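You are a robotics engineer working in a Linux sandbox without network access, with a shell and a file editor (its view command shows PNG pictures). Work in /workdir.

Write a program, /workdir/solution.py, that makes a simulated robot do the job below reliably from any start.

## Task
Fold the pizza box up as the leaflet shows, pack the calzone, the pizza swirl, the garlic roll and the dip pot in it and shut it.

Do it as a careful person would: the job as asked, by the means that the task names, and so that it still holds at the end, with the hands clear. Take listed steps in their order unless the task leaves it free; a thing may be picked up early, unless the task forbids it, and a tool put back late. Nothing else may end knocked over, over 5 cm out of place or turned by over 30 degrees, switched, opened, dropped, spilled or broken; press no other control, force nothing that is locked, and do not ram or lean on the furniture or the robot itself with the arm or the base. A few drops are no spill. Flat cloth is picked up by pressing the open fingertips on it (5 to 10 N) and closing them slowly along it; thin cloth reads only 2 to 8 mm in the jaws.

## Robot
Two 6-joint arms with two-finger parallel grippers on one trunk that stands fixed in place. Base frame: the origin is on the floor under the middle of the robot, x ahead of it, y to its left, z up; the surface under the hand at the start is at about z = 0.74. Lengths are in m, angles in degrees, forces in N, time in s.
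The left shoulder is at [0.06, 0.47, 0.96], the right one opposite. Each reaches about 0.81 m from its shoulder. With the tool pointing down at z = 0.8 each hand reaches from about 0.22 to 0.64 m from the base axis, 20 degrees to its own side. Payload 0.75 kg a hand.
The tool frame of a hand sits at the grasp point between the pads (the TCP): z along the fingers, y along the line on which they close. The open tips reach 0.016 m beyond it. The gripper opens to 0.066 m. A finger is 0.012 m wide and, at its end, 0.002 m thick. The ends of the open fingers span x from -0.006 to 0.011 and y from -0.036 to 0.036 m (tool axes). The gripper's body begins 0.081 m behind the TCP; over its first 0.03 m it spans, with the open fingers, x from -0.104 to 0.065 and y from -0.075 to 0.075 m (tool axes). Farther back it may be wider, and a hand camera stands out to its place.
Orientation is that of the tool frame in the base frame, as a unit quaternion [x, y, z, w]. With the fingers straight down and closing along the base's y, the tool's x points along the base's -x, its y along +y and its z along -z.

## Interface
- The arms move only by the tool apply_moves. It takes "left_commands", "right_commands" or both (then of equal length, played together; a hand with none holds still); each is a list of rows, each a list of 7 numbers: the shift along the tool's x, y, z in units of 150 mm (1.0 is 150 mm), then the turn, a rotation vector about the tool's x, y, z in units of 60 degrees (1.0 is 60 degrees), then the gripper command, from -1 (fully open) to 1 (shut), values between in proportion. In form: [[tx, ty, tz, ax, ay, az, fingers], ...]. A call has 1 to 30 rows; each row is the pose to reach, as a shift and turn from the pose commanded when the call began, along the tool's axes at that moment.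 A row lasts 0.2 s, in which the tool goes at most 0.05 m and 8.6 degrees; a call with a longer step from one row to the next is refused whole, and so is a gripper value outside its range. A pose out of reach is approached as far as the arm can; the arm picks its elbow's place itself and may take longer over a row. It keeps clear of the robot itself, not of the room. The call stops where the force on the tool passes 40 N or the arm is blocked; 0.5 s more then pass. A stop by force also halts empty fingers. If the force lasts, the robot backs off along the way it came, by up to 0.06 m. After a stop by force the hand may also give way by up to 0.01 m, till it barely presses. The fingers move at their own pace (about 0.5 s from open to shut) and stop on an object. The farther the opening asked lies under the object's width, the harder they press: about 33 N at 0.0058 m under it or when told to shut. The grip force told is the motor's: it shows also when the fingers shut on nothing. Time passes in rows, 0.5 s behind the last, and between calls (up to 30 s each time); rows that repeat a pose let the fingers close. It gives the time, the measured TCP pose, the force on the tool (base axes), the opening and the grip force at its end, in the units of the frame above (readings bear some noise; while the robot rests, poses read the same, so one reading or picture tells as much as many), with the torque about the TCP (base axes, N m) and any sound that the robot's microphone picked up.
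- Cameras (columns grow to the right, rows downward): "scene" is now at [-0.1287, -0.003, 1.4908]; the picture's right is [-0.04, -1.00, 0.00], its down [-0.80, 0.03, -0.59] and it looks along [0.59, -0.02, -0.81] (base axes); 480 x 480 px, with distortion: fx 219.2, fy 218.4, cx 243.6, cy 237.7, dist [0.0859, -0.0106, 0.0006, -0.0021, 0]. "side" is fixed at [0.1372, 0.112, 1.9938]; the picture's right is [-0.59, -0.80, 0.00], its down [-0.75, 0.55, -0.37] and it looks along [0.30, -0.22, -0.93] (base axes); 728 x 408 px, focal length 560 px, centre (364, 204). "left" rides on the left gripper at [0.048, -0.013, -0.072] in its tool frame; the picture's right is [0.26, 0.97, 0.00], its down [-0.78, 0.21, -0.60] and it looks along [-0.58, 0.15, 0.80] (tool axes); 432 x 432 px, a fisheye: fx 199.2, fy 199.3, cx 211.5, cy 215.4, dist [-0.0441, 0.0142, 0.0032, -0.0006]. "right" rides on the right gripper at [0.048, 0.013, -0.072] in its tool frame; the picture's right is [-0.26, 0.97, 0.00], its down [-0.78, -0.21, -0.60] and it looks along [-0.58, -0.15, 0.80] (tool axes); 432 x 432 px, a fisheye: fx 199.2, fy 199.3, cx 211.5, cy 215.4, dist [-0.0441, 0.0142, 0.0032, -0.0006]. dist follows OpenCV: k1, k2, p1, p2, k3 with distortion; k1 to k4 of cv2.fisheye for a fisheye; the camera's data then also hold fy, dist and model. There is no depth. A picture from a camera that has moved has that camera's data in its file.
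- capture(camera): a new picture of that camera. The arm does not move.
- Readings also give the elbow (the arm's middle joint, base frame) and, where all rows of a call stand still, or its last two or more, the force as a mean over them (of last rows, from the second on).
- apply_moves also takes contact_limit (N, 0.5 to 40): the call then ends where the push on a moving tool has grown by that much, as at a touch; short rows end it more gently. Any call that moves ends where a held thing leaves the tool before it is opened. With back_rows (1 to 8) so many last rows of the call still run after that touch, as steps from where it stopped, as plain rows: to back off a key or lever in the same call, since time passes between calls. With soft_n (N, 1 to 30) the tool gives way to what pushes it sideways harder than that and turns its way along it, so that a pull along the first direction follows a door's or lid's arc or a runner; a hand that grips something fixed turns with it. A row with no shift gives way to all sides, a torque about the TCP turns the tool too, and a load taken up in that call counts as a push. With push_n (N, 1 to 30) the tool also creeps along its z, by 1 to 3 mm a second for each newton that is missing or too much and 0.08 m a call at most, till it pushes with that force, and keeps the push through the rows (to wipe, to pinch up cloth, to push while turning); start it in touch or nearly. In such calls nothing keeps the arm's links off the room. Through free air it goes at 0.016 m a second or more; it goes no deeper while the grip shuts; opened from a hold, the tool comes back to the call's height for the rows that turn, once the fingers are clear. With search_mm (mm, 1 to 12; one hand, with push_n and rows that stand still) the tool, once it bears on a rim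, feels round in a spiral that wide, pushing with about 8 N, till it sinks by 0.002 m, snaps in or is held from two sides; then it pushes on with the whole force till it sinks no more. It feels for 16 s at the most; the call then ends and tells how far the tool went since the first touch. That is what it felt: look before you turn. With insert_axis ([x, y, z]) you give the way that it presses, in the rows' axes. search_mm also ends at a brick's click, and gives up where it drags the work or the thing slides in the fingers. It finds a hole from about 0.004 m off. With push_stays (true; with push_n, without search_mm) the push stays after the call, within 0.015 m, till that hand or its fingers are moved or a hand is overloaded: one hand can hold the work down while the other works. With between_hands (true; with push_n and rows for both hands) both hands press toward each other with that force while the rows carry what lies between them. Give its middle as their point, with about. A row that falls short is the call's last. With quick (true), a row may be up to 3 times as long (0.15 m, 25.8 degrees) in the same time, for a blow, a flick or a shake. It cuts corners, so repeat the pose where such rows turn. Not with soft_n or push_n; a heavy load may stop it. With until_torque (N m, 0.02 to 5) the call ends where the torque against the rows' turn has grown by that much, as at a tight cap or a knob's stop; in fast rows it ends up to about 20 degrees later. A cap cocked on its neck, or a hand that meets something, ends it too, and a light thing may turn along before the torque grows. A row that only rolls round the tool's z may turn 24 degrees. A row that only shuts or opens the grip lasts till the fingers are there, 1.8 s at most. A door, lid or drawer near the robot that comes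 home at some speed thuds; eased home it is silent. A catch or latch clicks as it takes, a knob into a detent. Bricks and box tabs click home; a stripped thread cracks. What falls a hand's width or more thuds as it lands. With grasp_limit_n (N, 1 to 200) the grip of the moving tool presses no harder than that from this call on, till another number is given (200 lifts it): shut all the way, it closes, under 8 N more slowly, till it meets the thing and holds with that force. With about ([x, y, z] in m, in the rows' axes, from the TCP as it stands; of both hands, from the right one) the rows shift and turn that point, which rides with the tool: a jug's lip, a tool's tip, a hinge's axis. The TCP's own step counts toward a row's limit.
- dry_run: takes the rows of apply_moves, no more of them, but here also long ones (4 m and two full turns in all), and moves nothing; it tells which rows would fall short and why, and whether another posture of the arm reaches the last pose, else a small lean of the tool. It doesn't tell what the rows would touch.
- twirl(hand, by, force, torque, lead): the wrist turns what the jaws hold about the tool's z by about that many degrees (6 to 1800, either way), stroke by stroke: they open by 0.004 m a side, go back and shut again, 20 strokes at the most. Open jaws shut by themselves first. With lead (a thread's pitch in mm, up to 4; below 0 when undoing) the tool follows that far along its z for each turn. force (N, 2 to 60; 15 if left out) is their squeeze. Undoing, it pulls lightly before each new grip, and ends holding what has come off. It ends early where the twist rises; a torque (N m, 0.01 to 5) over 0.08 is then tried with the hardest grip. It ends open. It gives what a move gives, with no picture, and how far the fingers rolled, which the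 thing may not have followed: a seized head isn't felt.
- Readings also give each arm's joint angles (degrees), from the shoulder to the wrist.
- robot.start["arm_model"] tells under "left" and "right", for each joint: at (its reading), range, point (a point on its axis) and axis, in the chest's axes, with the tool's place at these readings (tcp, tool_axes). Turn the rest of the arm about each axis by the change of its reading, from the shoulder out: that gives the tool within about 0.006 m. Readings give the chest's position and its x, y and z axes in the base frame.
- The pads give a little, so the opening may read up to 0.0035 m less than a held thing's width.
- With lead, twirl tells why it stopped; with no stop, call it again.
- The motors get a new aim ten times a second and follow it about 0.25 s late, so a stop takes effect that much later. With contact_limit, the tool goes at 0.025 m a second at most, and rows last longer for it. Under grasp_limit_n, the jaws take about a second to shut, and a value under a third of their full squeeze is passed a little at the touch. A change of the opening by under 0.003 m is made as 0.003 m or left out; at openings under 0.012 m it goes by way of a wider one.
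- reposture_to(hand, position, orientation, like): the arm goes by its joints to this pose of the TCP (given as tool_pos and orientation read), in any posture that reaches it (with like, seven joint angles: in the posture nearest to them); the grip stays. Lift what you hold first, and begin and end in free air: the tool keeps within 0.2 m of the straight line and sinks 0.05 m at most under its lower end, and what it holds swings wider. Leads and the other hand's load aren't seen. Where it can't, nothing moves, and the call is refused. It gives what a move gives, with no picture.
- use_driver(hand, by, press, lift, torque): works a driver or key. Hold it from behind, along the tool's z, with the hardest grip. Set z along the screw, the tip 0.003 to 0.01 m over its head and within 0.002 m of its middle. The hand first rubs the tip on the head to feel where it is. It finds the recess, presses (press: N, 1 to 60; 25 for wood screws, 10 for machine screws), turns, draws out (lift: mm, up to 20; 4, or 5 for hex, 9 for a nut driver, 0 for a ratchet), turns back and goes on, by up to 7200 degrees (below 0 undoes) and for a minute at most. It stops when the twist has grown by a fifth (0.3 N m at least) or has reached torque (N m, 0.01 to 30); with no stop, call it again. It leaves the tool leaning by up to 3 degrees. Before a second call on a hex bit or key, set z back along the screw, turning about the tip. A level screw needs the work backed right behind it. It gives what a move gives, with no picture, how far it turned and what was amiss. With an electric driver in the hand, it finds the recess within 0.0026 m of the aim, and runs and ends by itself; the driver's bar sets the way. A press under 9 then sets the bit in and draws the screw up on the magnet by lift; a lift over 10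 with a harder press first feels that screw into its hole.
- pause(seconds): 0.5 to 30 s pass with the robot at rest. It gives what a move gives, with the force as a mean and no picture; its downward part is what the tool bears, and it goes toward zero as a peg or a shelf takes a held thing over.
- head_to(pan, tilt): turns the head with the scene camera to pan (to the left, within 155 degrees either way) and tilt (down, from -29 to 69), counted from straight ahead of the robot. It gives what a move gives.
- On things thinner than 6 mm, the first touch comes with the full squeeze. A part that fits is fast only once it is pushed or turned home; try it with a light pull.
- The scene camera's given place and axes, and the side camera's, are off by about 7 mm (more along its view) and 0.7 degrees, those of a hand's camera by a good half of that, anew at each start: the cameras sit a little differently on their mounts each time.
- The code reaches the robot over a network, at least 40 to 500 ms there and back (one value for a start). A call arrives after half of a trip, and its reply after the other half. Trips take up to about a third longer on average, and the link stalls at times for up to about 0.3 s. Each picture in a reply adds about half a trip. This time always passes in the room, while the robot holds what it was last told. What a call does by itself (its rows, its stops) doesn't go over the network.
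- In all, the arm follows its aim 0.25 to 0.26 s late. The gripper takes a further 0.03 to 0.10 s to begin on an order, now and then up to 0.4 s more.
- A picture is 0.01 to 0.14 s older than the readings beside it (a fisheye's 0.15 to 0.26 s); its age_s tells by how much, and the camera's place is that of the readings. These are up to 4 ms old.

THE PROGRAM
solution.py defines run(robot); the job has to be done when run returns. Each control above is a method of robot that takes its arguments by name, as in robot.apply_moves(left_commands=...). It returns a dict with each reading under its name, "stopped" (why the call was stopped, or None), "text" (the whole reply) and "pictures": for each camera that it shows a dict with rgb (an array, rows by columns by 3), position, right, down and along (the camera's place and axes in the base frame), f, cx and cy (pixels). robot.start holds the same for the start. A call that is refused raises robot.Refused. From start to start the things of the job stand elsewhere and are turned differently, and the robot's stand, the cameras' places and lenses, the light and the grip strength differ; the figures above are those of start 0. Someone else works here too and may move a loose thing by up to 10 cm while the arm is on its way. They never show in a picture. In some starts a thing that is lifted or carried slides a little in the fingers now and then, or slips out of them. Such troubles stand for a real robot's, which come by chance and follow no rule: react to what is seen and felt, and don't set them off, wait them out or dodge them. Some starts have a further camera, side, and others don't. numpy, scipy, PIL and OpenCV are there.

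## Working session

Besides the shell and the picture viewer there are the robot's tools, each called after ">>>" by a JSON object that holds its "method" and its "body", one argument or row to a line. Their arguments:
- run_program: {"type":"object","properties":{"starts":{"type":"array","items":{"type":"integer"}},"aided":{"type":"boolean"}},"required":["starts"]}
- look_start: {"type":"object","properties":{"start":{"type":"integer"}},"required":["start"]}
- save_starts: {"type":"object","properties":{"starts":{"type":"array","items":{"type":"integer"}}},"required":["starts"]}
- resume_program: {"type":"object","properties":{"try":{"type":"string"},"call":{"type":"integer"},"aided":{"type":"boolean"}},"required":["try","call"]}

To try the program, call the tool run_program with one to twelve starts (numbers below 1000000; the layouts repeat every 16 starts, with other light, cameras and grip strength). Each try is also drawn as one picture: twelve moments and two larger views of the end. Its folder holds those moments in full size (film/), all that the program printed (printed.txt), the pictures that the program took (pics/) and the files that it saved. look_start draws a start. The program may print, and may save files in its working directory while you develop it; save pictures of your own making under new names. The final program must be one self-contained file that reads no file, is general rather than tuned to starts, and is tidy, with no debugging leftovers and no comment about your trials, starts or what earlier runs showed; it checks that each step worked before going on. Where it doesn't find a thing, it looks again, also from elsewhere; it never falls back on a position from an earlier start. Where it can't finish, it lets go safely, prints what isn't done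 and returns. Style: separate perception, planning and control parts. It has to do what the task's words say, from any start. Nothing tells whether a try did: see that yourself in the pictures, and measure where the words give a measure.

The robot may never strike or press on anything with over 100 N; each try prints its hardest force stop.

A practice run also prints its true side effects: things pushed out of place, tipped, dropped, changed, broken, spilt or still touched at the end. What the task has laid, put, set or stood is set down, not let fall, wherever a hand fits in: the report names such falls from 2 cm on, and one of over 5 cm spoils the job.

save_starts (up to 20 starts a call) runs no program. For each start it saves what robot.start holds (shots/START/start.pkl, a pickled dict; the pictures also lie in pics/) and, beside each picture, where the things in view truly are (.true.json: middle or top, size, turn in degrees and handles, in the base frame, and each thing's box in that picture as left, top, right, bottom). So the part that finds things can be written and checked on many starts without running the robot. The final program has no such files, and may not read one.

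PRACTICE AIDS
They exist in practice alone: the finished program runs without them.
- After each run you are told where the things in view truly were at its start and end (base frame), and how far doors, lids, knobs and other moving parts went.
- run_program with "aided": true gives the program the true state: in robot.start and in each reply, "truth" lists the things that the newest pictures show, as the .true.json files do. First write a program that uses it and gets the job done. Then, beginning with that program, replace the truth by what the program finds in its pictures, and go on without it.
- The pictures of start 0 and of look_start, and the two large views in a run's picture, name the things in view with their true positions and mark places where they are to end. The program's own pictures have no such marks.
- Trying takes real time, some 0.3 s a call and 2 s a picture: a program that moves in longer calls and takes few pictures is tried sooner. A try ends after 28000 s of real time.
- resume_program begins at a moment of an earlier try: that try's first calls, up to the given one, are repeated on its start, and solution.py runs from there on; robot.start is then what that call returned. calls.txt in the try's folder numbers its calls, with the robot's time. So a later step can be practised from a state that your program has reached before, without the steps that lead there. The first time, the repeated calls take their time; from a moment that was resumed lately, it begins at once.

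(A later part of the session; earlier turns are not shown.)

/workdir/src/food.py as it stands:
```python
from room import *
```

```bash
cd /workdir; sed -n 1,300p src/job.py
```

```text
from control import *
from food import *

# ---------------------------------------------------------------------------
# Control: moving about, looking, and shifting the box
# ---------------------------------------------------------------------------


class Workplace:
    """The two arms, what is known of the room and the box, and the moves that every step needs."""

    def __init__(self, robot):
        self.robot = robot
        self.arms = self.left, self.right = Arm(robot, "left"), Arm(robot, "right")
        self.box = self.room = self.planner = self.eye = None

    def parking(self, arm):
        return Aim.tip_at(np.array([330, 490 * np.sign(arm.shoulder[1]), TABLE + 280]), DOWN, OPEN)

    def scene(self):
        picture = self.robot.capture(camera="scene")["pictures"]["scene"]
        return View(picture, self.eye or stated_frame(picture))

    def discover(self):
        """Find the blank and the room with the scene camera."""
        for pan, tilt in ((-12, 54), (0, 48), (-25, 58)):
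            self.robot.head_to(pan=pan, tilt=tilt)
            self.eye = None
            view = self.scene()
            self.box = find_blank(view)
            count, share = support(self.box, [view])
            if count > 150 and share > 0.6:
                self.room = survey(view, self.box)
                self.planner = Planner(self.room, [arm.shoulder for arm in self.arms])
                return view
        raise Failure("the flat box is not in sight")

    def prepare(self):
        """Survey the table, and calibrate the arms and the cameras on the flat blank."""
        for arm in self.arms:
            arm.fly(self.parking(arm))
        for _ in range(3):
            self.discover()
            shots = []
            for arm in self.arms:
                shots.append([])
                for aim in calibration_poses(arm, self.box, self.room):
                    self.travel(arm, aim)
                    arm.learn()
                    shots[-1].append(arm.shoot())
                self.park(arm)
            view = self.scene()
            if norm(find_blank(view).place - self.box.place) > 4:
                continue
            fits, blank, agreeing = calibrate(shots, self.box)
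            if agreeing >= 0.7:
                for arm, fit in zip(self.arms, fits):
                    arm.calibrate(*fit)
                view.frame = blank.frame @ self.box.frame.inverse() @ view.frame
                resect(view, blank, [10] * 3 + [0.7] * 3)
                self.box, self.eye = blank, view.frame
                self.room = self.planner.room = survey(view, blank)
                return
        raise Failure("the cameras' pictures of the blank do not agree")

    def travel(self, arm, aim):
        """Fly to an aim, by way of higher points where the direct way is not clear."""
        def raised(end, height):
            return end.shifted(Z * max(0, TABLE + height - end.frame.p[2])).opened(aim.width)

        needed, best = min(25, self.planner.headroom([arm.aim, aim], self.box).min() - 5), (-np.inf, None)
        routes = [[]] + [[raised(arm.aim, height), raised(aim, height)] for height in (140, 210, 290)]
        for route in routes + [[route[0], self.parking(arm).opened(aim.width), route[1]] for route in routes[1:]]:
            path, angles = [], [arm.wanted]
            for point in route + [aim]:
                leg = arm.flight(point, angles[-1])
                if leg is None:
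                    break
                path, angles = path + leg[0], angles + leg[1]
            else:
                best = max(best, (self.planner.headroom(path, self.box).min(), (path, angles[1:])), key=lambda way: way[0])
                if best[0] >= needed:
                    break
        if best[0] < min(needed, 0):
            raise Failure(f"the {arm.name} arm has no clear way to {np.round(aim.frame.p)}")
        arm.play(*best[1], 0)

    def park(self, arm):
        if norm(arm.aim.frame.p - self.parking(arm).frame.p) > 30:
            self.travel(arm, self.parking(arm))

    def withdraw(self, arm):
        """Let go of whatever the hand holds or presses, and back out along the fingers."""
        arm.engaged = False
        if norm(arm.aim.frame.p - self.parking(arm).frame.p) < 30:
            return
        arm.restart(arm.aim.width)
        with suppress(Failure):
            arm.move(arm.aim.opened(min(OPEN, arm.width + 16) if arm.width > 1 else 0), hold=3)
        for way in ([arm.aim.backed(30), arm.aim.backed(60).shifted(Z * 30)], [arm.aim.shifted(Z * 70)]):
            with suppress(Failure):
                return arm.move(*way)

    def clear(self):
        """Both hands off the work and out of the scene camera's way."""
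        for arm in self.arms:
            self.withdraw(arm)
        for arm in self.arms:
            self.park(arm)

    def look(self, arm, creases=None):
        """Update the box from a hand's camera; `creases` gives the range of each angle that may have changed."""
        view = arm.view()
        found = track(self.box, [view], creases or {})
        if found is None:
            found = track(self.box, [view], creases or {}, wide=True)
        if found is None:
            self.clear()
            found = track(self.box, [self.scene()], creases or {}, wide=True)
            if found is not None:
                self.box = found
            raise Failure("the box is not where it was")
        self.box = found

    def approach(self, arm, kind, name=None, creases=None, work=None, hover=lambda plan: plan.hover()):
        """Get the box to a place that suits a manoeuvre and the hand over it; the manoeuvre, from a fresh look."""
        work = [(kind, name)] if work is None else work
        for _ in range(5):
            self.station(work)
            for other in self.arms:
                if other is not arm and not other.engaged:
                    self.park(other)
            self.travel(arm, hover(self.planner.manoeuvre(kind, name, self.box)))
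            arm.learn()
            before = self.box
            self.look(arm, creases)
            if norm((self.box.place - before.place) * [1, 1, 3]) < 45 and self.better_place(work) is None:
                return self.planner.manoeuvre(kind, name, self.box)
        raise Failure("the box does not stay where it is needed")

    def handles(self):
        return [name for name in ("near side", "far side") if self.box.angles[name] > 65]

    def better_place(self, work, held=False):
        """The box at a place that suits the work clearly better than its own, if that leaves little margin."""
        margin = self.planner.rate(work, self.box, self.box.place[None])[0] if work else np.inf
        if margin < (Planner.AMPLE if held else 12):
            goal, best = self.planner.best_place(work, self.box, held or bool(self.handles()))
            if best > margin + (3 if held else 7):
                return goal
        return None

    def station(self, work):
        """Move the box if the work cannot well be done where it is."""
        goal = self.better_place(work)
        if goal is None:
            return
        self.unhold()
        if self.handles():
            ends = np.array([self.box.place, goal.place])
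            name = max(self.handles(), key=lambda name: self.planner.margins(Straddle, name, self.box, ends).min(1).max())
            self.carry(self.approach(self.right, Straddle, name, work=[]), goal)
            self.right.move(self.right.aim.shifted(-Z * 3))
            self.unpinch()
        else:
            self.slide(self.approach(self.right, Slide, work=[]), Slide(goal, 0))

    def carry(self, grip, goal):
        """Take the box by a side and draw it to a place."""
        self.pinch(grip, 20, 0)
        self.right.reach(self.right.aim.shifted(Z * 3), type(grip)(goal, grip.option, grip.name).gripping(90, 20).shifted(Z * 3))
        self.box = goal

    def slide(self, start, goal):
        arm = self.right
        arm.reach(start.aim().shifted(Z * 8))
        arm.move(start.aim(), start.aim(18), step=3, hold=3)
        arm.move(goal.aim(18), step=8, hold=2)
        arm.move(goal.aim(), goal.aim().shifted(Z * 5), goal.hover())
        self.box = goal.box

    def pinch(self, grip, depth, lean):
        """Take a raised flap between the right hand's fingers, bringing it in line with them."""
        arm, angle, radius = self.right, self.box.angles[grip.name], grip.length - depth

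        def around(angle, play):
            return grip.on_flap(angle, radius, lean, CARD + depth * sin(abs(90 + lean - angle)) + play, -1)

        wide = around(angle, 20)
        wide = wide.shifted(-10 * grip.outer * wide.frame.R[:, 1])
        arm.reach(wide.backed(depth + 15))
        arm.reach(wide, step=12)
        arm.move(*[around(a, 4) for a in np.linspace(angle, 90 + lean, 5)], around(90 + lean, 0).opened(0),
                 hold=4, grasp_limit_n=200)
        if arm.sensed("finger_force") < 15:
            arm.grip(14, 3)
            arm.grip(0, 5)
        self.check_pinch()
        arm.engaged = True

    def check_pinch(self):
        if not 0.8 < self.right.width < 7:
            raise Failure("the right hand does not hold the card")

    def unpinch(self):
        self.right.move(self.right.aim.opened(24), hold=4)
        self.right.move(self.right.aim.backed(60))
        self.right.engaged = False

    def hold(self, aim, press):
        """Keep the box in place with the left hand's shut fingers."""
        self.travel(self.left, aim.shifted(Z * 80))
        self.left.reach(aim.shifted(Z * 8))
        self.left.move(aim, aim.pushing(-Z * press), step=3, hold=2)
        self.left.engaged = True

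    def unhold(self):
        if self.left.engaged:
            self.left.move(self.left.aim.shifted(Z * 3), self.left.aim.shifted(Z * 80))
            self.left.engaged = False


# ---------------------------------------------------------------------------
# Control: the steps of the job
# ---------------------------------------------------------------------------

EARS = ("near back ear", "far back ear", "near front ear", "far front ear")
FRONT = {"front wall": (0, 100), "wall top": (0, 90), "inner wall": (0, 100)}
LID = {"back wall": (0, 95), "lid": (0, 95), "flap": (20, 120)}


def loose_creases(name):
    """The creases that may change while a flap is folded."""
    creases = {name: (0, 105)}
    if name.endswith("side"):
        end = name.split()[0]
        creases |= {f"{end} front ear": (-60, 15), f"{end} back ear": (-60, 15), f"{end} wing": (0, 20)}
    return creases


class Job(Workplace):
    """Each step looks at what is there, does what is still missing and looks again."""

    def lever(self, plan):
        """With the inner fingertip as the pivot, draw the flap's edge up along the outer finger."""
        arm, angle = self.right, self.box.angles[plan.name]
        low, flat = angle < 8, angle < 3
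        reach = plan.length * cos(angle) + CARD / 2 * sin(angle)
        inside = min(18, OPEN - 4 - reach)
        width, floor = reach + inside + 4, plan.length + 1 if low else 20
        lean, press, share = -atan2(CARD, width) if low else -1.5, 22, 0.3 * flat
        arm.reach(plan.standing(inside, lean, width, 12 + plan.length * sin(angle)))
        arm.reach(plan.standing(inside, lean, width, 6), step=10)
        arm.move(plan.standing(inside, lean, width), plan.standing(inside, lean, width, -1, press, 0, share), step=3, hold=3)
        press *= np.clip(28 / max(arm.force[2], 1), 0.9, 1.6)
        arm.move(replace(plan.standing(inside, lean, width, -1, press, 4, share), width=floor), hold=5,
                 grasp_limit_n=13 if flat else 11)
        inside = min(inside, -plan.crease.inverse()(arm.tip(-plan.outer))[0])
        with suppress(Failure):
            for lean in np.arange(0, 32.6, 2.5 if low else 4):
                press += -2.5 if norm(arm.force) > 30 else 2 if arm.force[2] < 18 else 0
                arm.move(replace(plan.standing(inside, lean, arm.width, -1, press, 4), width=floor), swing=1.3 if low else 2, hold=0)
                if arm.width < floor + 0.7:
                    press = min(press, 16)
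                    if low:
                        break
            arm.wait(3)
        lean, width = max(lean - 2, 0), min(OPEN, max(arm.width + 14, 50))
        with suppress(Failure):
            arm.move(plan.standing(inside, lean, arm.width, 1), hold=0)
        with suppress(Failure):
            arm.move(plan.standing(inside, lean, width, 2), plan.standing(inside, lean / 2, width, 8), step=4, hold=0)
        arm.move(plan.standing(inside, 0, width, 15 + plan.length), hold=0)

    def overfold(self, name, seconds):
        arm = self.right
        goal = self.better_place([(Overfold, name)], held=True) or self.box
        plan = self.planner.manoeuvre(Overfold, name, goal)
        grip = Overfold(self.box, plan.option, name)
        self.travel(arm, grip.hover())
        self.pinch(grip, plan.DEPTH, -8)
        arm.move(plan.gripping(85, plan.DEPTH))
        self.box = goal
        self.check_pinch()
        arm.move(*plan.way())
        arm.wait(seconds)
        arm.move(*plan.way()[::-1])
        self.box.angles[name] = 88.0
        self.unpinch()

    def prise(self, name):
        """Lever a flap up until the fingers can take it."""
        for enough in [52] * 7 + [44] * 4:
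            plan = self.approach(self.right, Lever, name, loose_creases(name), None if self.box.angles[name] < enough else [])
            if self.box.angles[name] >= enough:
                return
            self.lever(plan)
        raise Failure(f"the {name} does not come up")

    def fold_up(self, name):
```

```bash
cd /workdir; sed -n 300,560p src/job.py; cat src/devjob.py src/harness.py src/aided.py
```

```text
    def fold_up(self, name):
        """Fold a side or a wing so that it stays upright."""
        for enough in (84, 84, 80, 76):
            self.prise(name)
            if self.box.angles[name] >= enough:
                return
            self.overfold(name, 30 if name.endswith("side") else 20)
        raise Failure(f"the {name} does not stay upright")

    def turn_ear(self, name):
        arm, creases = self.right, {name: (-60, 110)}
        for enough in (76, 76, 70, 65):
            work = [(Ear, other) for other in (EARS[:3] if name in EARS[:3] else [name])]
            self.station(work)
            anchor = Ear(self.box, 0, name).hold()
            if not self.left.engaged or norm(anchor.frame.p - self.left.aim.frame.p) > 25:
                self.unhold()
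                self.hold(self.approach(self.left, Ear, name, work=work, hover=lambda plan: plan.hold().shifted(Z * 90)).hold(), 10)
            plan = self.approach(arm, Ear, name, creases, [], lambda plan: self.ear_hover(plan, self.ear_roll(plan)))
            start, roll = self.box.angles[name], self.ear_roll(plan)
            if start >= enough:
                return
            twist, flip = roll % 180, roll - roll % 180
            self.travel(arm, self.ear_hover(plan, roll))
            arm.reach(plan.aim(start, 24, roll).shifted(Z * 24))
            arm.reach(plan.aim(start, 24, roll), step=12)
            arm.move(*[plan.aim(start + twist * s, 24 - 16 * s, roll - twist * s) for s in (0.25, 0.5, 0.75, 1)],
                     plan.aim(start + twist, 0, flip), hold=4, grasp_limit_n=200)
            self.check_pinch()
            arm.move(*[plan.aim(a, 0, flip, 2) for a in np.linspace(start + twist, plan.goal, 28)[1:]], swing=8)
            arm.wait(4)
            arm.move(*[plan.aim(a, 0, flip) for a in np.linspace(plan.goal, 84, 12)[1:]], swing=8)
            self.box.angles[name] = 84.0
            self.unpinch()
        raise Failure(f"the {name} does not stay turned in")

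    def ear_hover(self, plan, roll):
        return plan.aim(self.box.angles[plan.name], 24, roll).shifted(Z * 85)

    def ear_roll(self, plan):
        """The way round, and the twist at the start, with which the wrist can follow an ear all the way."""
        arm, start = self.right, self.box.angles[plan.name]
        for roll in (0, 180, 15, 195, 30, 210):
            q = arm.posture(plan.aim(start, 0, roll).frame)
            way = [plan.aim(a, 0, roll - roll % 180) for a in np.arange(start + roll % 180, plan.goal + 5, 10)]
            if q is not None and abs(q[5]) < 172 and arm.solve(way, q):
                return roll
        raise Failure(f"the wrist cannot follow the {plan.name}")

    def front_closed(self):
        angles = self.box.angles
        return angles["front wall"] > 80 and angles["wall top"] + angles["inner wall"] > 160

    def scoop(self, plan, held):
        """Crease the front wall, so that it stays off the table."""
        left, right = self.arms
        right.move(held.shifted(Z * plan.LIFT), step=12)
        self.check_pinch()
        before, under, onward = plan.way()
        left.reach(before.shifted(Z * 70), before, step=20)
        left.move(under, step=10)
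        right.move(held, held.pushing(-Z * 8), step=10, hold=2)
        left.move(onward, step=8)
        self.push_front(plan, 50, 42)
        left.wait(6)
        left.move(plan.behind(65), plan.behind(40), plan.behind(40).backed(80), step=15)

    def push_front(self, plan, start, tilt):
        for wall in np.linspace(start, 90, 4):
            self.left.move(plan.behind(wall, tilt), step=6)
            self.left.settle(1, 2.5)

    def roll_over(self, plan):
        """Roll the inner wall over the ears and squeeze it up to the front wall."""
        arm, angles = self.left, self.box.angles
        keys, wall, curl = plan.KEYS, angles["front wall"], angles["wall top"] + angles["inner wall"]
        if curl > 55:
            self.travel(arm, plan.behind(wall - 10, 48).backed(70))
            arm.reach(plan.behind(wall - 10, 48).backed(20))
            self.push_front(plan, wall - 10, 48)
            keys = [key for key in keys if key[1] >= np.clip(curl - 15, 70, 140)]
        else:
            arm.reach(plan.entry().shifted(Z * 70), plan.entry())
        for key in keys:
            arm.move(plan.aim(*key), step=6, swing=3, grasp_limit_n=200)
            arm.settle(1, 2.5)
        self.squeeze(arm, Seat(self.box, 0))

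    def squeeze(self, arm, plan):
        """Close the inner wall up, then draw it down and ease the grip, so that the tabs sink into their slots."""
        arm.move(plan.around(35), step=5)
        arm.settle(3, 2.5)
        shut = plan.around(9).opened(0)
        arm.move(plan.around(22), shut.pushing(-Z * 4), step=3, hold=8, grasp_limit_n=200)
        for _ in range(4):
            if arm.width > 9.5:
                arm.wait(5)
        arm.move(shut.shifted(-Z * 2).pushing(-Z * 16), hold=15)
        arm.move(shut.shifted(-Z * 2).pushing(-Z * 8), hold=20, grasp_limit_n=8)
        if arm.width < 13:
            self.box = self.box.folded(front_wall=90, wall_top=78, inner_wall=101, **{ear: 90 for ear in EARS[2:]})
        arm.move(shut.opened(30 if self.front_closed() else OPEN), hold=4, grasp_limit_n=200)
        arm.move(arm.aim.shifted(Z * 100))

    def seat_tabs(self, plan):
        """Press on the rolled wall, harder and harder, until both tabs have clicked; failing that, squeeze it again."""
        arm, seat = self.right, plan.on_top()
        self.travel(arm, seat.shifted(Z * 60))
        arm.reach(seat.shifted(Z * 7))
        for press in (10, 16, 22, 28):
            if not self.tabs_home() and norm(arm.force) < 26 and arm.tip()[2] > TABLE + 42:
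                arm.move(seat.pushing(-Z * press), step=4, hold=4)
        arm.move(seat, seat.shifted(Z * 60), step=15)
        if not self.tabs_home():
            self.travel(arm, plan.around(35, 100).shifted(self.box.frame.R[:, 1] * 8))
            arm.reach(plan.around(35, 60).shifted(self.box.frame.R[:, 1] * 8))
            arm.move(plan.around(35, 30).shifted(self.box.frame.R[:, 1] * 8), step=10)
            self.squeeze(arm, plan)

    def tabs_home(self):
        return self.left.clicks + self.right.clicks >= 2

    def fold_front(self):
        """Raise the front wall, roll the inner wall over the ears and press its tabs home."""
        left, right = self.arms
        self.unhold()
        for _ in range(9):
            if self.tabs_home():
                self.box = self.box.folded(front_wall=90, wall_top=82, inner_wall=97)
                return
            if self.front_closed():
                plan = self.approach(right, Seat, creases=FRONT)
                if self.front_closed():
                    self.seat_tabs(plan)
                continue
            grip = self.approach(right, Handle, "near side", FRONT)
            if self.front_closed():
                continue
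            kind = Scoop if self.box.angles["front wall"] < 33 else RollOver
            self.carry(grip, self.better_place([(kind, None)], held=True) or self.box)
            held = Handle(self.box).held()
            right.move(held, held.pushing(-Z * 8), hold=2)
            self.check_pinch()
            plan = self.approach(left, kind, work=[])
            if kind is Scoop:
                self.scoop(plan, held)
            else:
                self.roll_over(plan)
            self.unpinch()
        raise Failure("the front wall's tabs do not click home")

    def lift_lid(self):
        """Crease the back wall, the lid and the flap, and leave the lid standing open."""
        arm, work = self.right, [(LidLift, None)]
        self.prise("flap")
        plan = self.approach(self.left, LidLift, work=work, hover=lambda plan: plan.hold().shifted(Z * 120))
        self.hold(plan.hold(), 12)
        grip = self.approach(arm, Straddle, "flap", loose_creases("flap"), [])
        plan = LidLift(self.box, 0)
        self.pinch(Straddle(self.box, 0, "flap"), plan.DEPTH, -15)
        for before, key in zip(plan.KEYS, plan.KEYS[1:]):
            arm.move(*[plan.aim(*step) for step in np.linspace(before, key, 9)[1:]])
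            self.check_pinch()
            if key in plan.DWELL:
                arm.wait(10)
        self.box = self.box.folded(back_wall=42, lid=14, flap=74, **{ear: 90 for ear in EARS[:2]})
        self.unpinch()
        self.unhold()
        self.park(arm)

    def pack(self, food):
        arm = self.left
        slot = self.approach(arm, Packing, creases=LID)
        place = self.locate(food)
        for _ in range(4):
            plan = Picking(arm, food, place)
            self.travel(arm, plan.hover())
            arm.learn()
            before, place = place, self.locate(food, place)
            if norm(place.p - before.p) < 15:
                break
        plan = Picking(arm, food, place)
        arm.reach(plan.aim().backed(35))
        arm.reach(plan.aim(), step=12)
        arm.grip(0, 9, grasp_limit_n=4)
        self.check_food(food)
        arm.move(replace(arm.aim.shifted(Z * 75), width=0), step=15)
        width = arm.width
        self.travel(arm, slot.aim(food, plan.height + 70, 0, plan.tilt))
        self.check_food(food)
        arm.reach(slot.aim(food, plan.height + 12, 0, plan.tilt), step=15)
        arm.reach(slot.aim(food, plan.height + 1, 0, plan.tilt), step=6)
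        arm.grip(min(width + 12, OPEN))
        arm.move(arm.aim.shifted(Z * 25), arm.aim.shifted(Z * 80), step=15)

    def check_food(self, food):
        if self.left.width < 25:
            raise Failure(f"the {food} is not in the fingers")

    def locate(self, food, guess=None):
        raise NotImplementedError

    def shut(self):
        left, right = self.arms
        plan = self.approach(left, Closing, creases=LID)
        wall, lid = self.box.angles["back wall"], self.box.angles["lid"]
        forward = self.box.frame.R[:, 1]
        self.hold(plan.hold(), 12)
        way = [plan.on_lid(angle, lid) for angle in np.linspace(wall, 90, 9)]
        self.travel(right, way[0].shifted(-forward * 70 + Z * 40))
        right.reach(way[0].shifted(-forward * 40))
        right.move(*way, *[plan.on_lid(90, angle) for angle in np.linspace(lid, 45, 5)[1:]])
        left.move(left.aim.shifted(Z * 4), left.aim.shifted(forward * 60 + Z * 60))
        left.engaged = False
        right.move(*[plan.on_lid(90, angle) for angle in (52, 60, 68)])
        right.rest()
        self.box = self.box.folded(back_wall=90, lid=67)
        left.reach(plan.corner(69, 74, 8, 62).shifted(forward * 40 + Z * 70))
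        self.look(left, {"lid": (55, 80), "flap": (50, 100)})
        plan = Closing(self.box, 0)
        corner = plan.corner(self.box.angles["lid"] + 2, 74, 8, 62)
        left.reach(corner.shifted(forward * 3 + Z * 15))
        left.reach(corner, step=6)
        left.rest()
        right.move(right.aim.shifted(Z * 10 - forward * 10), plan.backstop(30, 40), plan.backstop(20))
        right.reach(plan.backstop(1), step=10)
        right.rest()
        for key in plan.TUCK:
            left.reach(plan.corner(*key), step=4, swing=3, hold=2)
        left.move(plan.corner(83, 90, 10, 45), plan.corner(84, 90, 8, 62), step=4, swing=3, hold=2)
        left.reach(plan.corner(90, 90, 8, 62), step=6, swing=3, hold=3)
        right.move(plan.backstop(25), plan.backstop(25, 100))
        left.move(left.aim.shifted(Z * 100))
        self.box = self.box.folded(lid=90, flap=88)
        self.look(left, {"lid": (50, 100)})

    def steps(self):
        yield "survey the table", self.prepare
        for name in ("far side", "near side"):
            yield f"fold up the {name}", partial(self.fold_up, name)
        for name in EARS:
            yield f"turn in the {name}", partial(self.turn_ear, name)
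        yield "lock the front wall", self.fold_front
        for name in ("far wing", "near wing"):
            yield f"fold the {name}", partial(self.fold_up, name)
        yield "raise the lid", self.lift_lid
        for food in Packing.SLOTS:
            yield f"pack the {food}", partial(self.pack, food)
        yield "shut the lid", self.shut
from job import *
from aided import *
import traceback
class Dev(Job):
    ORACLE=True
    def note(self,*a):
        with open('detail.txt','a') as f: print('%d t%.0f'%(self.robot.calls,self.robot.clock),*a,file=f)
    def keep(self,kind,*data):
        with open('data.pkl','ab') as f: pickle.dump((kind,self.robot.calls,*data),f)
    def look(self,arm,creases=None):
        creases=creases or {}; view=arm.view(); t=truebox(self.robot)
        self.keep('look',arm.name,view.picture,view.frame,self.box,creases,t)
        d=t.place-self.box.place
        self.box=Box(t.frame,{**self.box.angles,**{n:t.angles[n] for n in creases}})
        self.note('look',arm.name[0],'at',t.place,'moved',d,[round(t.angles[n]) for n in creases])
    def locate(self,food,guess=None):
        view=self.left.view(); sc=self.scene()
        if guess is None and 'side' in self.robot.start['pictures']: self.robot.capture(camera='side')
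        T={n:self.robot.truth[n] for n in Packing.SLOTS if n in self.robot.truth}; t=T[food]
        self.keep('food',food,view.picture,view.frame,sc.picture,sc.frame,T,self.room,self.box)
        return Frame(turn(Z*(t['yaw']+90*0)),[1000*t['centre'][0],1000*t['centre'][1],1000*t['foot_top_z'][0]])
    def station(self,work):
        g=self.better_place(work)
        if g is not None: self.note('station',work[0][0].__name__,self.box.place,'->',g.place)
        super().station(work)
def drive(robot,resume=None,until=99,cls=Dev,fresh=False,step=None):
    spy=Spy(robot)
    if resume: job,first=restore(spy,'/workdir/runs/'+resume); job.__class__=cls
    else: job,first=cls(spy),0
    if fresh:
        spy.calls=fresh
        for a in job.arms: a.reply=robot.start; a.restart(a.width)
        job.box=truebox(spy)
    for a in job.arms:
        if not hasattr(a,'clicks'): a.clicks=0; a.engaged=getattr(job,'holding',False) and a.name=='left'
    if step is not None: first=step
    try:
        for k,(label,step) in enumerate(job.steps()):
            if k<first: continue
            if k>=until: break
            for attempt in range(2):
                try: step(); break
                except Failure as e:
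                    print('FAIL',label,spy.calls,str(e)[:150],[f.name+':%d'%f.lineno for f in traceback.extract_tb(e.__traceback__)][1:4]); spy.show('state')
                    if attempt: return
                    job.clear()
            spy.show(label); job.note('done',label); checkpoint(spy,(job,k+1),str(k+1))
            if k==0: job.keep('room',job.room,job.box,job.eye,job.scene().picture); checkpoint(spy,(job,k+1),str(k+1))
    except Exception: print(traceback.format_exc()[-900:])
    finally:
        spy.log=[(c,n,k,{a:b for a,b in r.items() if a not in('pictures','arm_model')}) for c,n,k,r in spy.log]; spy.save()
import pickle, time, os, sys
from geometry import *
np.set_printoptions(precision=1,suppress=True,linewidth=200)
CAL={9:dict(right=([-0.54,-0.44,0.73,1.77,-0.61,-4.25],[-8.59,-4.99,6.49,-0.28,-0.01,-0.03]),left=([-0.53,-0.06,0.13,0.78,0.65,1.22],[5.79,0.39,-4.85,-0.53,-0.04,-0.1])),
     3:dict(right=([0.63,0.14,0.25,-1.82,-0.63,4.88],[4.2,0.44,-6.61,0.12,-0.7,0.15]),left=([1.49,0.87,-0.95,-3.57,-0.87,-0.87],[3.47,1.76,-4.98,-0.38,0.15,0.3]))}
SHORT={'right side':'nS','left side':'fS','right front ear':'nFE','left front ear':'fFE','right back ear':'nBE','left back ear':'fBE','front wall':'FW','wall top':'WT','inner wall':'IW','back wall':'BW','lid':'LID','right lid wing':'nW','left lid wing':'fW','lid flap':'FL'}
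class Spy:
    def __init__(s,robot,calls=0):
        s.r=robot; s.start=robot.start; s.Refused=robot.Refused; s.calls=calls; s.truth={}; s.log=[]; s.t0=time.time(); s.clock=0; s.note('start',{},robot.start)
    def note(s,name,kw,r):
        for t in r.get('truth') or []: s.truth[t['name'].replace('pizza box ','')]=t
        s.clock=r.get('clock',s.clock); s.log.append((s.calls,name,kw,r))
        if r.get('stopped'): print('STOP',s.calls,r['stopped'][:110])
        for l in r.get('text','').split('\n'):
            if any(k in l for k in('sound','heard','short','clear of')): print('  TEXT',s.calls,l[:110])
    def __getattr__(s,name):
        if name.startswith('_'): raise AttributeError(name)
        def f(**kw):
            r=getattr(s.r,name)(**kw); s.calls+=1; s.note(name,kw,r); return r
        return f
    def state(s):
        t=s.truth.get('pizza box')
        if not t: return ''
        return ' '.join('%s=%.0f'%(SHORT.get(n,n),t['now']) for n,t in s.truth.items() if 'now' in t and abs(t['now'])>0.9)+' box %d %d %d yaw %d tilt %d'%(*[round(1000*v) for v in t['centre']],(t['yaw']+360)%360-180,t['tilt'])
    def show(s,tag,a=None):
        x=''
        if a: f=a.frame; x='%s e%s r%s F%s w%.1f/%.0f'%(a.name[0],f.p-a.aim.frame.p,turn_vector(f.R@a.aim.frame.R.T),np.round(a.force).astype(int),a.width,a.sensed('finger_force'))
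        st=s.state(); w=st.split(' box ')[0].split(); new=[k for k in w if k not in getattr(s,'_w',[])]; s._w=w
        print('%d t%.0f %s'%(s.calls,s.clock,tag),x,'|',' '.join(new),'box',st.split(' box ')[-1])
    def save(s):
        pickle.dump(s.log,open('log.pkl','wb')); print('wall',round(time.time()-s.t0))
class P(pickle.Pickler):
    def persistent_id(s,o): return 'robot' if isinstance(o,Spy) else None
class U(pickle.Unpickler):
    def persistent_load(s,i): return s.spy
def checkpoint(spy,job,name):
    P(open(f'ck_{name}.pkl','wb')).dump((spy.calls,spy.truth,job))
def restore(spy,path):
    u=U(open(path,'rb')); u.spy=spy; spy.calls,truth,job=u.load(); spy.truth={**truth,**spy.truth}; return job
from box import *
from harness import *
TN={'near side':'right side','far side':'left side','near front ear':'right front ear','far front ear':'left front ear','near back ear':'right back ear','far back ear':'left back ear','near wing':'right lid wing','far wing':'left lid wing','flap':'lid flap'}
def now(spy,name): return spy.truth.get(TN.get(name,name),{}).get('now',0.)
def truebox(spy):
    t=spy.truth['pizza box']; c=1000*np.array(t['centre']); yaw=t['yaw']+180
    fresh={x['name'].replace('pizza box ',''):x for x in spy.log[-1][3].get('truth') or []}
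    a,b=[fresh.get(n) for n in('right side','left side')]
    if a and b:
        d=np.array(b['pivot'])-a['pivot']; y2=atan2(d[1],d[0]); yaw+=np.clip((y2-yaw+180)%360-180,-.5,.5)
    b=Box(Frame(turn(Z*yaw),[c[0],c[1],TABLE]))
    for n in b.angles: b.angles[n]=now(spy,n)
    return b
```

```bash
cd /workdir; ls runs/059_start0 runs/059_start0/film; ls start0/pics; cat runs/059_start0/printed.txt | cut -c1-200; cat runs/059_start0/detail.txt | cut -c1-150
```

```text
runs/059_start0:
calls.txt
ck_10.pkl
ck_11.pkl
ck_12.pkl
ck_13.pkl
ck_14.pkl
ck_15.pkl
ck_16.pkl
ck_8.pkl
ck_9.pkl
data.pkl
detail.txt
film
film.png
log.pkl
pics
printed.txt
solution.py

runs/059_start0/film:
00_944s.png
01_1051s.png
02_1232s.png
03_1369s.png
04_1521s.png
05_1777s.png
06_1970s.png
07_2188s.png
08_2231s.png
09_2276s.png
10_2329s.png
11_2507s.png
000_left.json
000_left.png
000_right.json
000_right.png
000_scene.json
000_scene.png
000_side.json
000_side.png
  TEXT 534 heard: click, click
535 t1146 lock the front wall  | nS=90 nBE=84 nFE=90 FW=89 WT=84 fS=90 IW=95 fBE=85 fFE=90 box 363 -119 742 yaw 0 tilt 0
FAIL fold the far wing 736 the far wing does not come up ['fold_up:303', 'prise:298']
736 t1507 state  | fW=36 box 371 -88 742 yaw -7 tilt 0
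801 t1649 fold the far wing  | WT=85 IW=94 fW=90 box 380 -107 741 yaw -2 tilt 0
890 t1830 fold the near wing  | nW=88 box 424 -119 741 yaw 11 tilt 0
1037 t2135 raise the lid  | nBE=90 BW=42 fBE=90 LID=18 FL=75 box 400 -138 741 yaw 30 tilt 0
1081 t2224 pack the calzone  | BW=40 box 354 -80 741 yaw 2 tilt 0
1108 t2269 pack the pizza swirl  | nS=89 box 351 -79 741 yaw 3 tilt 0
1135 t2316 pack the garlic roll  | BW=39 box 342 -79 741 yaw 3 tilt 0
1162 t2362 pack the dip pot  | LID=17 box 342 -79 741 yaw 3 tilt 0
1239 t2506 shut the lid  | nBE=91 BW=88 LID=92 FL=88 box 362 -105 741 yaw 4 tilt 0
wall 754
445 t958 look r at [ 398.  -292.     5.3] moved [0.  1.  0.3] [0, 0, 0]
458 t982 look l at [ 375. -261.    8.] moved [ 2. -1.  0.] []
481 t1033 look r at [ 374.  -260.     8.8] moved [-1.   1.   0.8] [47, 1, 1]
493 t1056 look l at [ 361. -120.   -0.] moved [ 1.  0. -0.] []
529 t1132 look r at [ 362. -119.   -0.] moved [1. 1. 0.] [90, 78, 100]
535 t1146 done lock the front wall
538 t1150 look r at [ 363. -119.   -0.] moved [1. 0. 0.] [0]
553 t1177 look r at [ 365.  -117.    -0.3] moved [ 2.   2.  -0.3] [1]
569 t1205 look r at [ 367.  -114.    -0.9] moved [ 2.   3.  -0.6] [1]
586 t1235 look r at [ 369.  -111.    -1.5] moved [ 2.   3.  -0.6] [1]
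605 t1270 look r at [ 371.  -108.    -1.6] moved [ 2.   3.  -0.1] [1]
620 t1296 look r at [ 374.  -106.    -1.9] moved [ 3.   2.  -0.3] [1]
636 t1325 look r at [ 377.  -103.    -2.8] moved [ 3.   3.  -0.9] [1]
650 t1350 look r at [ 379.  -100.    -3.1] moved [ 2.   3.  -0.3] [1]
667 t1380 look r at [383.  -97.   -4.1] moved [ 4.   3.  -0.9] [0]
692 t1423 look r at [387. -95.  -5.] moved [ 4.   2.  -0.9] [10]
716 t1468 look r at [383.  -92.   -6.6] moved [-4.   3.  -1.6] [28]
742 t1523 look r at [371.  -88.   -7.2] moved [-12.    4.   -0.6] [36]
742 t1523 station Lever [371.  -88.   -7.2] -> [ 386. -113.    0.]
745 t1529 look r at [371.  -88.   -7.2] moved [0. 0. 0.] []
761 t1557 look r at [ 386.  -112.     0.3] moved [0.  1.  0.3] [36]
784 t1596 look r at [ 382.  -105.    -2.2] moved [-4.   7.  -2.5] [66]
801 t1649 look r at [ 380.  -107.    -1.9] moved [-2.  -2.   0.3] [90]
801 t1649 done fold the far wing
801 t1649 station Lever [ 380.  -107.    -1.9] -> [ 407. -126.    8.]
804 t1654 look r at [ 380.  -107.    -1.9] moved [0. 0. 0.] []
820 t1682 look r at [ 408.  -123.     7.9] moved [ 1.   3.  -0.1] [0]
849 t1733 look r at [ 413.  -122.     8.2] moved [5.  1.  0.3] [27]
873 t1777 look r at [ 421.  -118.    10.7] moved [8.  4.  2.5] [63]
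890 t1830 look r at [ 424.  -119.    10.7] moved [ 3. -1.  0.] [88]
890 t1830 done fold the near wing
893 t1835 look r at [ 424.  -119.    10.7] moved [0. 0. 0.] [0]
922 t1886 look r at [ 445.  -106.     6.6] moved [21.  13.  -4.1] [22]
946 t1930 look r at [462.  -91.    3.8] moved [17.  15.  -2.8] [36]
970 t1971 look r at [463. -72.   4.] moved [ 1.  19.   0.2] [65]
970 t1971 station Lever [463. -72.   4.] -> [ 460. -113.    0.]
973 t1979 look r at [463.  -72.    3.5] moved [ 0.   0.  -0.5] []
989 t2009 look r at [ 459.  -113.     0.3] moved [-1.   0.   0.3] [65]
989 t2009 station LidLift [ 459.  -113.     0.3] -> [ 400. -140.   30.]
992 t2016 look r at [ 459.  -113.     0.3] moved [0. 0. 0.] []
1008 t2052 look l at [ 401.  -139.    30.5] moved [1.  1.  0.5] []
1016 t2065 look r at [ 401.  -139.    30.5] moved [0. 0. 0.] [65]
1037 t2135 done raise the lid
1037 t2135 station Packing [ 401.  -139.    30.5] -> [353. -80.   2.]
1041 t2148 look r at [ 400. -138.   30.] moved [-1.   1.  -0.5] []
1058 t2185 look l at [353.  -79.    2.2] moved [0.  1.  0.2] [41, 18, 75]
1081 t2224 done pack the calzone
1084 t2228 look l at [354.  -80.    1.9] moved [ 1.  -1.  -0.3] [40, 18, 75]
1108 t2269 done pack the pizza swirl
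1111 t2272 look l at [351.  -79.    2.8] moved [-3.   1.   0.9] [40, 18, 75]
1135 t2316 done pack the garlic roll
1138 t2320 look l at [342.  -79.    3.4] moved [-9.   0.   0.6] [39, 18, 75]
1162 t2362 done pack the dip pot
1162 t2362 station Closing [342.  -79.    3.4] -> [ 360. -107.    4.]
1166 t2375 look r at [342. -79.   3.] moved [ 0.   0.  -0.4] []
1183 t2410 look l at [ 362.  -108.     4.4] moved [ 2.  -1.   0.4] [39, 17, 75]
1201 t2443 look l at [ 362. -107.    4.] moved [ 0.   1.  -0.4] [68, 75]
1239 t2506 look l at [ 362. -105.    4.] moved [0. 2. 0.] [92]
1239 t2506 done shut the lid
```

```bash
cd /workdir; cat dev/log.py dev/mont.py /tmp/ed.py; ls /tmp/*.py; ls shots | head -30; nproc
```

```text
import sys,pickle; sys.path.insert(0,'/workdir/src')
from harness import *
run,a,b=sys.argv[1],int(sys.argv[2]),int(sys.argv[3]); keys=sys.argv[4].split(',') if len(sys.argv)>4 else None
log=pickle.load(open(f'/workdir/runs/{run}/log.pkl','rb')); T={}; last={}; C={}
def rd(r,h): return Frame(Rotation.from_quat(r[h+'_orientation']).as_matrix(),1000*np.array(r[h+'_tool_pos']))
for c,n,k,r in log:
    for t in r.get('truth') or []: T[SHORT.get(t['name'].replace('pizza box ',''),t['name'])]=t
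    for h in('left','right'):
        if h not in C: C[h]=rd(r,h)
        if h+'_commands' in k: w=np.array(k[h+'_commands'][-1]); C[h]=rd(r,h) if r.get('stopped') else C[h]@Frame(turn(60*w[3:6]),150*w[:3])
    if not a<=c<=b or n=='capture':continue
    h='left' if 'left_commands' in k else 'right' if 'right_commands' in k else None
    s=''
    if h:
        p=1000*np.array(r[h+'_tool_pos']); s='%s%d %d,%d,%d F%s w%.0f/%.0f'%(h[0],len(k[h+'_commands']),p[0],p[1],p[2]-740,','.join('%.0f'%v for v in r.get(h+'_mean force',r[h+'_ft_force'])),1000*r[h+'_grip_width'],r[h+'_finger_force'])
        s+=' c%d,%d,%d'%tuple(np.round(C[h].p-p))
    else: s=n+str(k.get('seconds',''))
    cur={q:round(t['now']) for q,t in T.items() if 'now' in t and (not keys or q in keys)}; t=T['pizza box']; cur['box']='%d,%d,%d,y%d,t%d'%(*[round(1000*v) for v in t['centre']],(t['yaw']+360)%360-180,t['tilt'])
    print(c,s,*['%s=%s'%(q,v) for q,v in cur.items() if last.get(q,0)!=v],'STOP' if r.get('stopped') else ''); last=cur
import sys
from PIL import Image, ImageDraw
def mont(files,out,cols=3,scale=1.0,crop=None):
    ims=[]
    for f in files:
        im=Image.open(f).convert('RGB')
        if crop: im=im.crop(crop)
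        im=im.resize((int(im.width*scale),int(im.height*scale)),Image.LANCZOS)
        ImageDraw.Draw(im).text((3,3),f.split('/')[-1],fill=(255,0,0))
        ims.append(im)
    w=max(i.width for i in ims);h=max(i.height for i in ims)
    rows=(len(ims)+cols-1)//cols
    W=Image.new('RGB',(w*min(cols,len(ims)),h*rows))
    for k,im in enumerate(ims): W.paste(im,((k%cols)*w,(k//cols)*h))
    W.save(out)
if __name__=='__main__':
    import argparse
    a=argparse.ArgumentParser(); a.add_argument('files',nargs='+'); a.add_argument('-o',default='/tmp/m.png'); a.add_argument('-c',type=int,default=3); a.add_argument('-s',type=float,default=1); a.add_argument('--crop')
    a=a.parse_args(); mont(a.files,a.o,a.c,a.s,tuple(map(int,a.crop.split(','))) if a.crop else None)
def sub(f,a,b,n=1):
    f='/workdir/src/'+f; s=open(f).read(); assert s.count(a)>=1,(f,a); open(f,'w').write(s.replace(a,b) if n==0 else s.replace(a,b,n))
def between(f,a,b,new):
    f='/workdir/src/'+f; s=open(f).read(); i=s.index(a); j=s.index(b,i) if b else len(s); open(f,'w').write(s[:i]+new+s[j:])
/tmp/c1.py
/tmp/c2.py
/tmp/d.py
/tmp/dbg.py
/tmp/e.py
/tmp/ed.py
/tmp/fr.py
/tmp/h.py
/tmp/k.py
/tmp/mock.py
/tmp/o1.py
/tmp/p1.py
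/tmp/s1.py
/tmp/s2.py
/tmp/s3.py
/tmp/tab.py
/tmp/try_control.py
/tmp/v1.py
/tmp/v2.py
/tmp/v3.py
0
1
10
11
12
13
14
15
2
3
4
5
6
7
8
9
2
```

View /workdir/runs/059_start0/film.png

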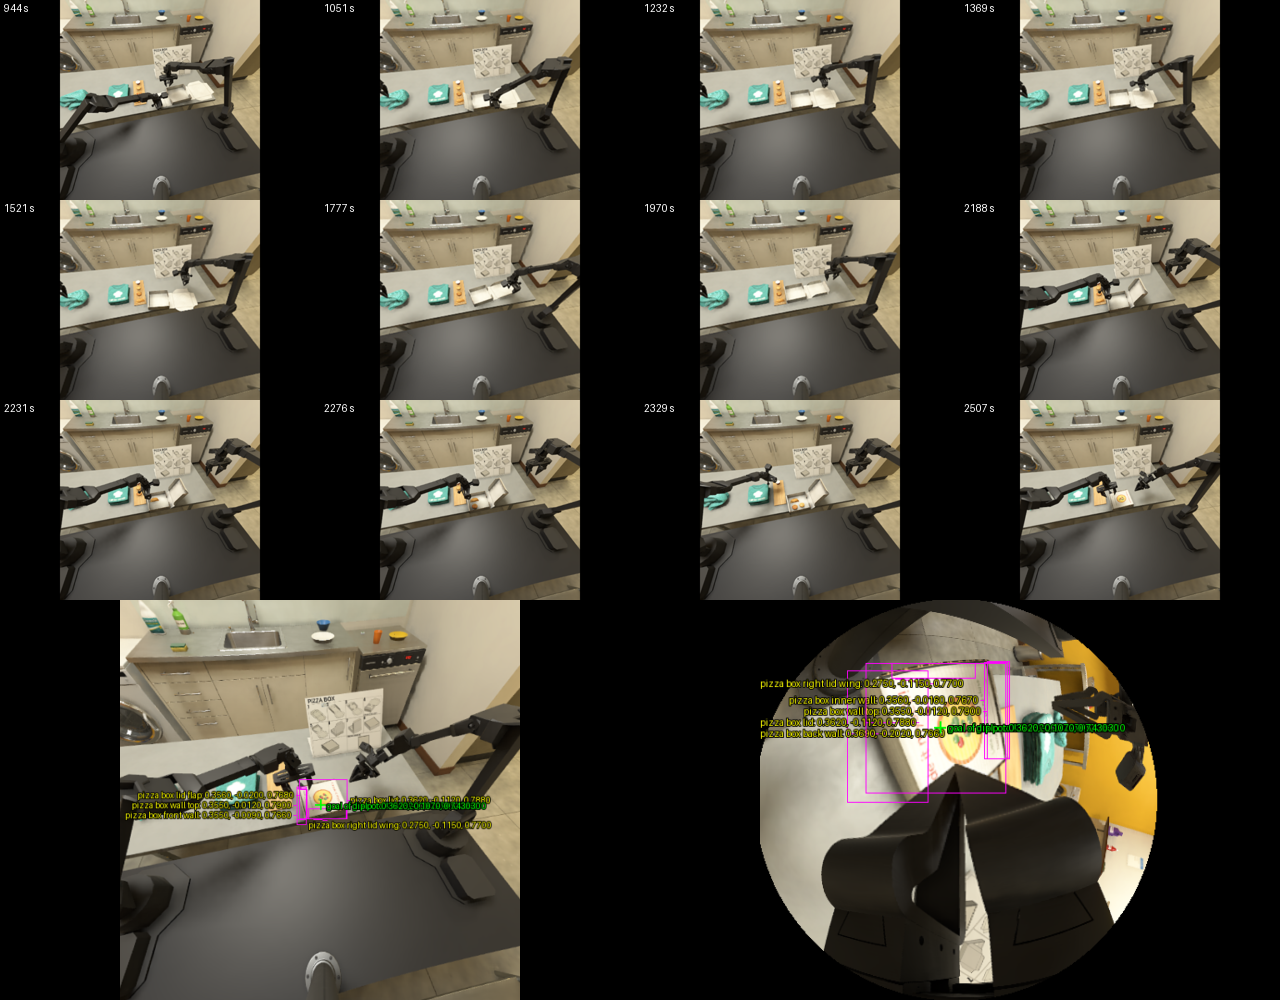

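```bash
cd /workdir; python dev/log.py 059_start0 536 572 fW; python dev/log.py 059_start0 668 740 fW | cut -c1-110
```

```text
536 r10 464,-363,119 F10,3,-3 w66/0 c-3,-6,-3 box=363,-119,742,y0,t0 
537 pause0.5 
539 r5 463,-361,30 F-8,-2,3 w63/0 c-2,-8,-10 
540 r2 463,-361,24 F-5,-2,4 w63/0 c-3,-9,-11 
541 r6 464,-360,17 F-4,-2,24 w62/0 c-14,-6,-25 box=363,-118,742,y0,t0 
542 r6 466,-360,17 F-2,-5,24 w56/10 c-25,-3,-29 box=365,-117,742,y0,t0 
543 r3 464,-359,18 F10,-2,14 w56/13 c-20,0,-21 fW=2 
544 r2 463,-359,19 F11,-2,14 w55/11 c-22,-1,-22 fW=4 box=365,-116,742,y0,t0 
545 r2 456,-359,19 F4,-3,20 w42/0 c-19,-2,-22 fW=1 box=366,-116,742,y0,t0 
546 r2 455,-359,21 F11,-1,16 w41/0 c-26,-3,-24 
547 pause3 
548 r1 455,-359,21 F-8,-3,3 w42/0 c-3,-9,-10 box=365,-117,742,y0,t0 
549 r4 462,-359,27 F-9,-2,3 w55/0 c-3,-9,-9 box=365,-117,741,y0,t0 
550 r2 463,-360,72 F0,1,-4 w55/0 c1,-7,1 
551 r2 463,-361,118 F-0,-0,-6 w66/0 c1,-5,2 
552 pause0.5 
554 r5 463,-358,29 F-8,-2,3 w63/0 c-1,-8,-9 
555 r2 464,-359,30 F7,3,-5 w63/0 c-1,-8,-1 
556 r2 464,-359,30 F8,3,-5 w63/0 c-2,-8,-2 
557 r2 464,-359,24 F-1,0,3 w63/0 c-6,-10,-12 
558 r6 463,-360,17 F-3,-2,25 w62/0 c-15,-7,-26 box=365,-116,742,y0,t0 
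559 r6 465,-359,17 F2,-4,23 w57/11 c-27,-3,-30 box=366,-116,742,y0,t0 
560 r3 463,-358,18 F10,-2,13 w57/10 c-20,0,-20 fW=4 box=366,-114,742,y0,t0 
561 r2 461,-358,19 F9,-3,15 w56/12 c-21,0,-21 fW=7 box=367,-114,742,y-1,t0 
562 r2 453,-358,19 F-1,-4,19 w41/0 c-16,-2,-22 fW=1 box=368,-113,742,y-1,t0 
563 pause3 
564 r1 449,-359,20 F-2,-1,-4 w41/0 c0,-5,-2 box=367,-114,742,y-1,t0 
565 r4 461,-358,28 F-6,-1,-1 w55/0 c-1,-8,-6 
566 r2 461,-359,73 F-1,1,-5 w55/0 c2,-6,1 
567 r2 462,-359,118 F-1,1,-6 w66/0 c2,-6,1 
568 pause0.5 
570 r5 463,-356,30 F-7,-3,4 w62/0 c-2,-8,-9 
571 r2 463,-357,30 F-1,-0,-2 w62/0 c-2,-8,-6 
572 r2 464,-357,24 F-0,-0,3 w62/0 c-6,-9,-12 
668 r5 465,-346,30 F-1,0,3 w63/0 c-6,-11,-12 box=383,-97,742,y-4,t0 
669 r2 466,-349,30 F9,3,-4 w63/0 c-2,-9,-3 
670 r2 466,-349,30 F4,0,-4 w63/0 c-3,-5,-3 
671 r2 467,-349,24 F-1,-1,3 w63/0 c-7,-6,-12 
672 r2 463,-349,23 F-7,-3,2 w63/0 c-4,-5,-10 
673 r2 465,-349,24 F-0,-1,-6 w63/0 c1,-4,-1 
674 r6 466,-349,17 F-4,-2,20 w62/0 c-14,-9,-25 
675 r6 466,-349,17 F2,-2,26 w57/12 c-25,-6,-31 box=384,-97,742,y-4,t0 
676 r3 465,-349,19 F9,-0,14 w57/11 c-20,-6,-22 fW=4 
677 r2 464,-349,20 F10,-1,15 w56/13 c-23,-6,-24 fW=8 
678 r2 463,-349,21 F10,-1,15 w56/13 c-25,-7,-25 fW=11 
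679 r2 462,-349,22 F12,0,18 w56/12 c-27,-7,-26 fW=14 box=385,-96,742,y-4,t0 
680 r2 460,-349,23 F13,-0,18 w56/10 c-28,-8,-28 fW=17 box=386,-96,742,y-5,t0 
681 r2 458,-349,24 F10,-0,19 w56/12 c-29,-9,-29 fW=21 box=386,-95,742,y-5,t0 
682 r2 457,-349,25 F12,-0,20 w55/11 c-30,-10,-29 fW=24 
683 r2 455,-349,26 F12,2,20 w55/10 c-29,-11,-29 fW=27 box=387,-95,742,y-5,t0 
684 r2 453,-348,27 F10,1,19 w54/11 c-29,-12,-30 fW=31 
685 r2 446,-348,25 F0,0,21 w40/0 c-22,-13,-27 fW=10 box=388,-95,742,y-5,t0 
686 pause3 
687 r1 449,-345,27 F-2,0,-5 w41/0 c2,-7,-2 
688 r4 461,-349,33 F-7,-1,3 w54/0 c-2,-8,-10 box=387,-95,742,y-5,t0 
689 r2 464,-349,76 F-1,0,-5 w54/0 c1,-6,-1 
690 r2 465,-349,120 F-0,1,-4 w66/0 c2,-6,0 
691 pause0.5 
693 r5 464,-348,36 F-5,-1,2 w63/0 c-4,-9,-11 
694 r2 465,-348,38 F2,-1,-5 w63/0 c1,-4,0 
695 r2 465,-347,38 F-2,-0,-4 w63/0 c1,-4,-1 
696 r3 468,-347,26 F-2,-1,4 w63/0 c-7,-7,-12 
697 r2 465,-348,25 F-1,-2,3 w63/0 c-9,-7,-12 
698 r2 465,-347,25 F9,3,-6 w63/0 c-4,-7,-3 
699 r6 464,-348,17 F-2,-1,21 w63/1 c-15,-12,-26 
700 r6 461,-347,17 F-1,-2,29 w58/9 c-22,-9,-31 
701 r1 461,-347,19 F7,-0,15 w58/8 c-18,-7,-21 fW=13 
702 r3 459,-347,20 F10,0,13 w57/8 c-21,-7,-22 fW=19 
703 r2 458,-347,22 F11,0,15 w56/9 c-23,-7,-24 fW=25 box=388,-95,742,y-6,t0 
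704 r3 455,-347,24 F10,-0,16 w56/10 c-25,-9,-26 fW=30 box=389,-94,742,y-6,t0 
705 r2 452,-347,25 F10,0,21 w55/10 c-27,-11,-28 fW=36 box=390,-94,742,y-6,t0 
706 r2 450,-346,27 F8,1,21 w54/10 c-26,-13,-28 fW=43 
707 r3 447,-346,28 F2,0,23 w52/9 c-23,-12,-28 fW=49 
708 r2 445,-346,29 F2,-4,16 w50/9 c-22,-8,-28 fW=54 
709 r2 446,-346,28 F8,-4,16 w45/9 c-32,-6,-32 box=389,-93,742,y-6,t0 
710 pause3 fW=53 box=386,-93,742,y-6,t0 
711 r2 449,-345,32 F0,0,-3 w45/0 c0,-7,-2 fW=28 box=383,-92,741,y-7,t0 
712 r7 459,-347,35 F-7,-2,3 w59/0 c-2,-8,-9 
713 r3 463,-348,75 F-8,-2,2 w59/0 c-1,-8,-9 
714 r2 466,-348,120 F-0,0,-3 w66/0 c2,-6,1 
715 pause0.5 
717 r4 453,-346,50 F1,-1,2 w57/0 c-7,-6,-13 
718 r2 451,-346,50 F1,-2,2 w57/0 c-7,-7,-12 
719 r4 452,-346,26 F2,-0,3 w57/0 c-8,-8,-13 
720 r2 452,-346,24 F-1,-0,2 w57/0 c-7,-9,-11 
721 r2 452,-346,24 F9,3,-6 w57/0 c-4,-8,-4 
722 r6 451,-347,17 F2,2,24 w58/2 c-15,-13,-25 box=383,-92,742,y-7,t0 
723 r6 447,-346,17 F-3,-2,26 w52/9 c-21,-10,-29 
724 r1 447,-346,18 F6,0,12 w52/9 c-17,-6,-19 fW=31 
725 r2 445,-346,20 F8,1,13 w50/9 c-20,-6,-20 fW=37 
726 r2 444,-345,22 F8,0,10 w46/7 c-23,-7,-22 fW=44 box=382,-92,742,y-7,t0 
727 r3 439,-345,23 F9,0,12 w37/6 c-24,-9,-23 fW=46 box=378,-90,742,y-8,t0 
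728 r2 434,-345,23 F12,0,15 w33/9 c-27,-10,-25 fW=48 box=376,-89,742,y-9,t0 
729 r2 431,-344,24 F11,2,15 w31/8 c-28,-12,-26 fW=52 box=375,-89,742,y-9,t0 
730 r3 429,-344,24 F7,0,18 w31/9 c-27,-10,-27 fW=57 
731 r2 427,-344,24 F3,-5,22 w31/9 c-28,-7,-29 fW=61 
732 r2 425,-344,24 F-0,-8,34 w31/9 c-37,-6,-38 fW=65 box=375,-88,742,y-9,t0 
733 pause3 
734 r2 432,-342,28 F-2,0,-4 w32/2 c0,-7,-2 fW=53 box=371,-88,742,y-7,t0 
735 r8 444,-346,34 F-6,-2,4 w50/0 c-3,-8,-9 fW=36 
736 r3 448,-347,74 F-7,-2,1 w50/0 c-1,-7,-9 
737 r4 447,-347,74 F0,0,0 w66/0 c-1,-7,-9 
738 r6 450,-346,164 F0,0,-6 w66/0 c2,-5,0 
739 r18 336,-488,299 F7,-1,2 w66/0 c0,-5,-2 
740 r18 459,-348,120 F-9,-3,0 w66/0 c0,-3,-9 
```

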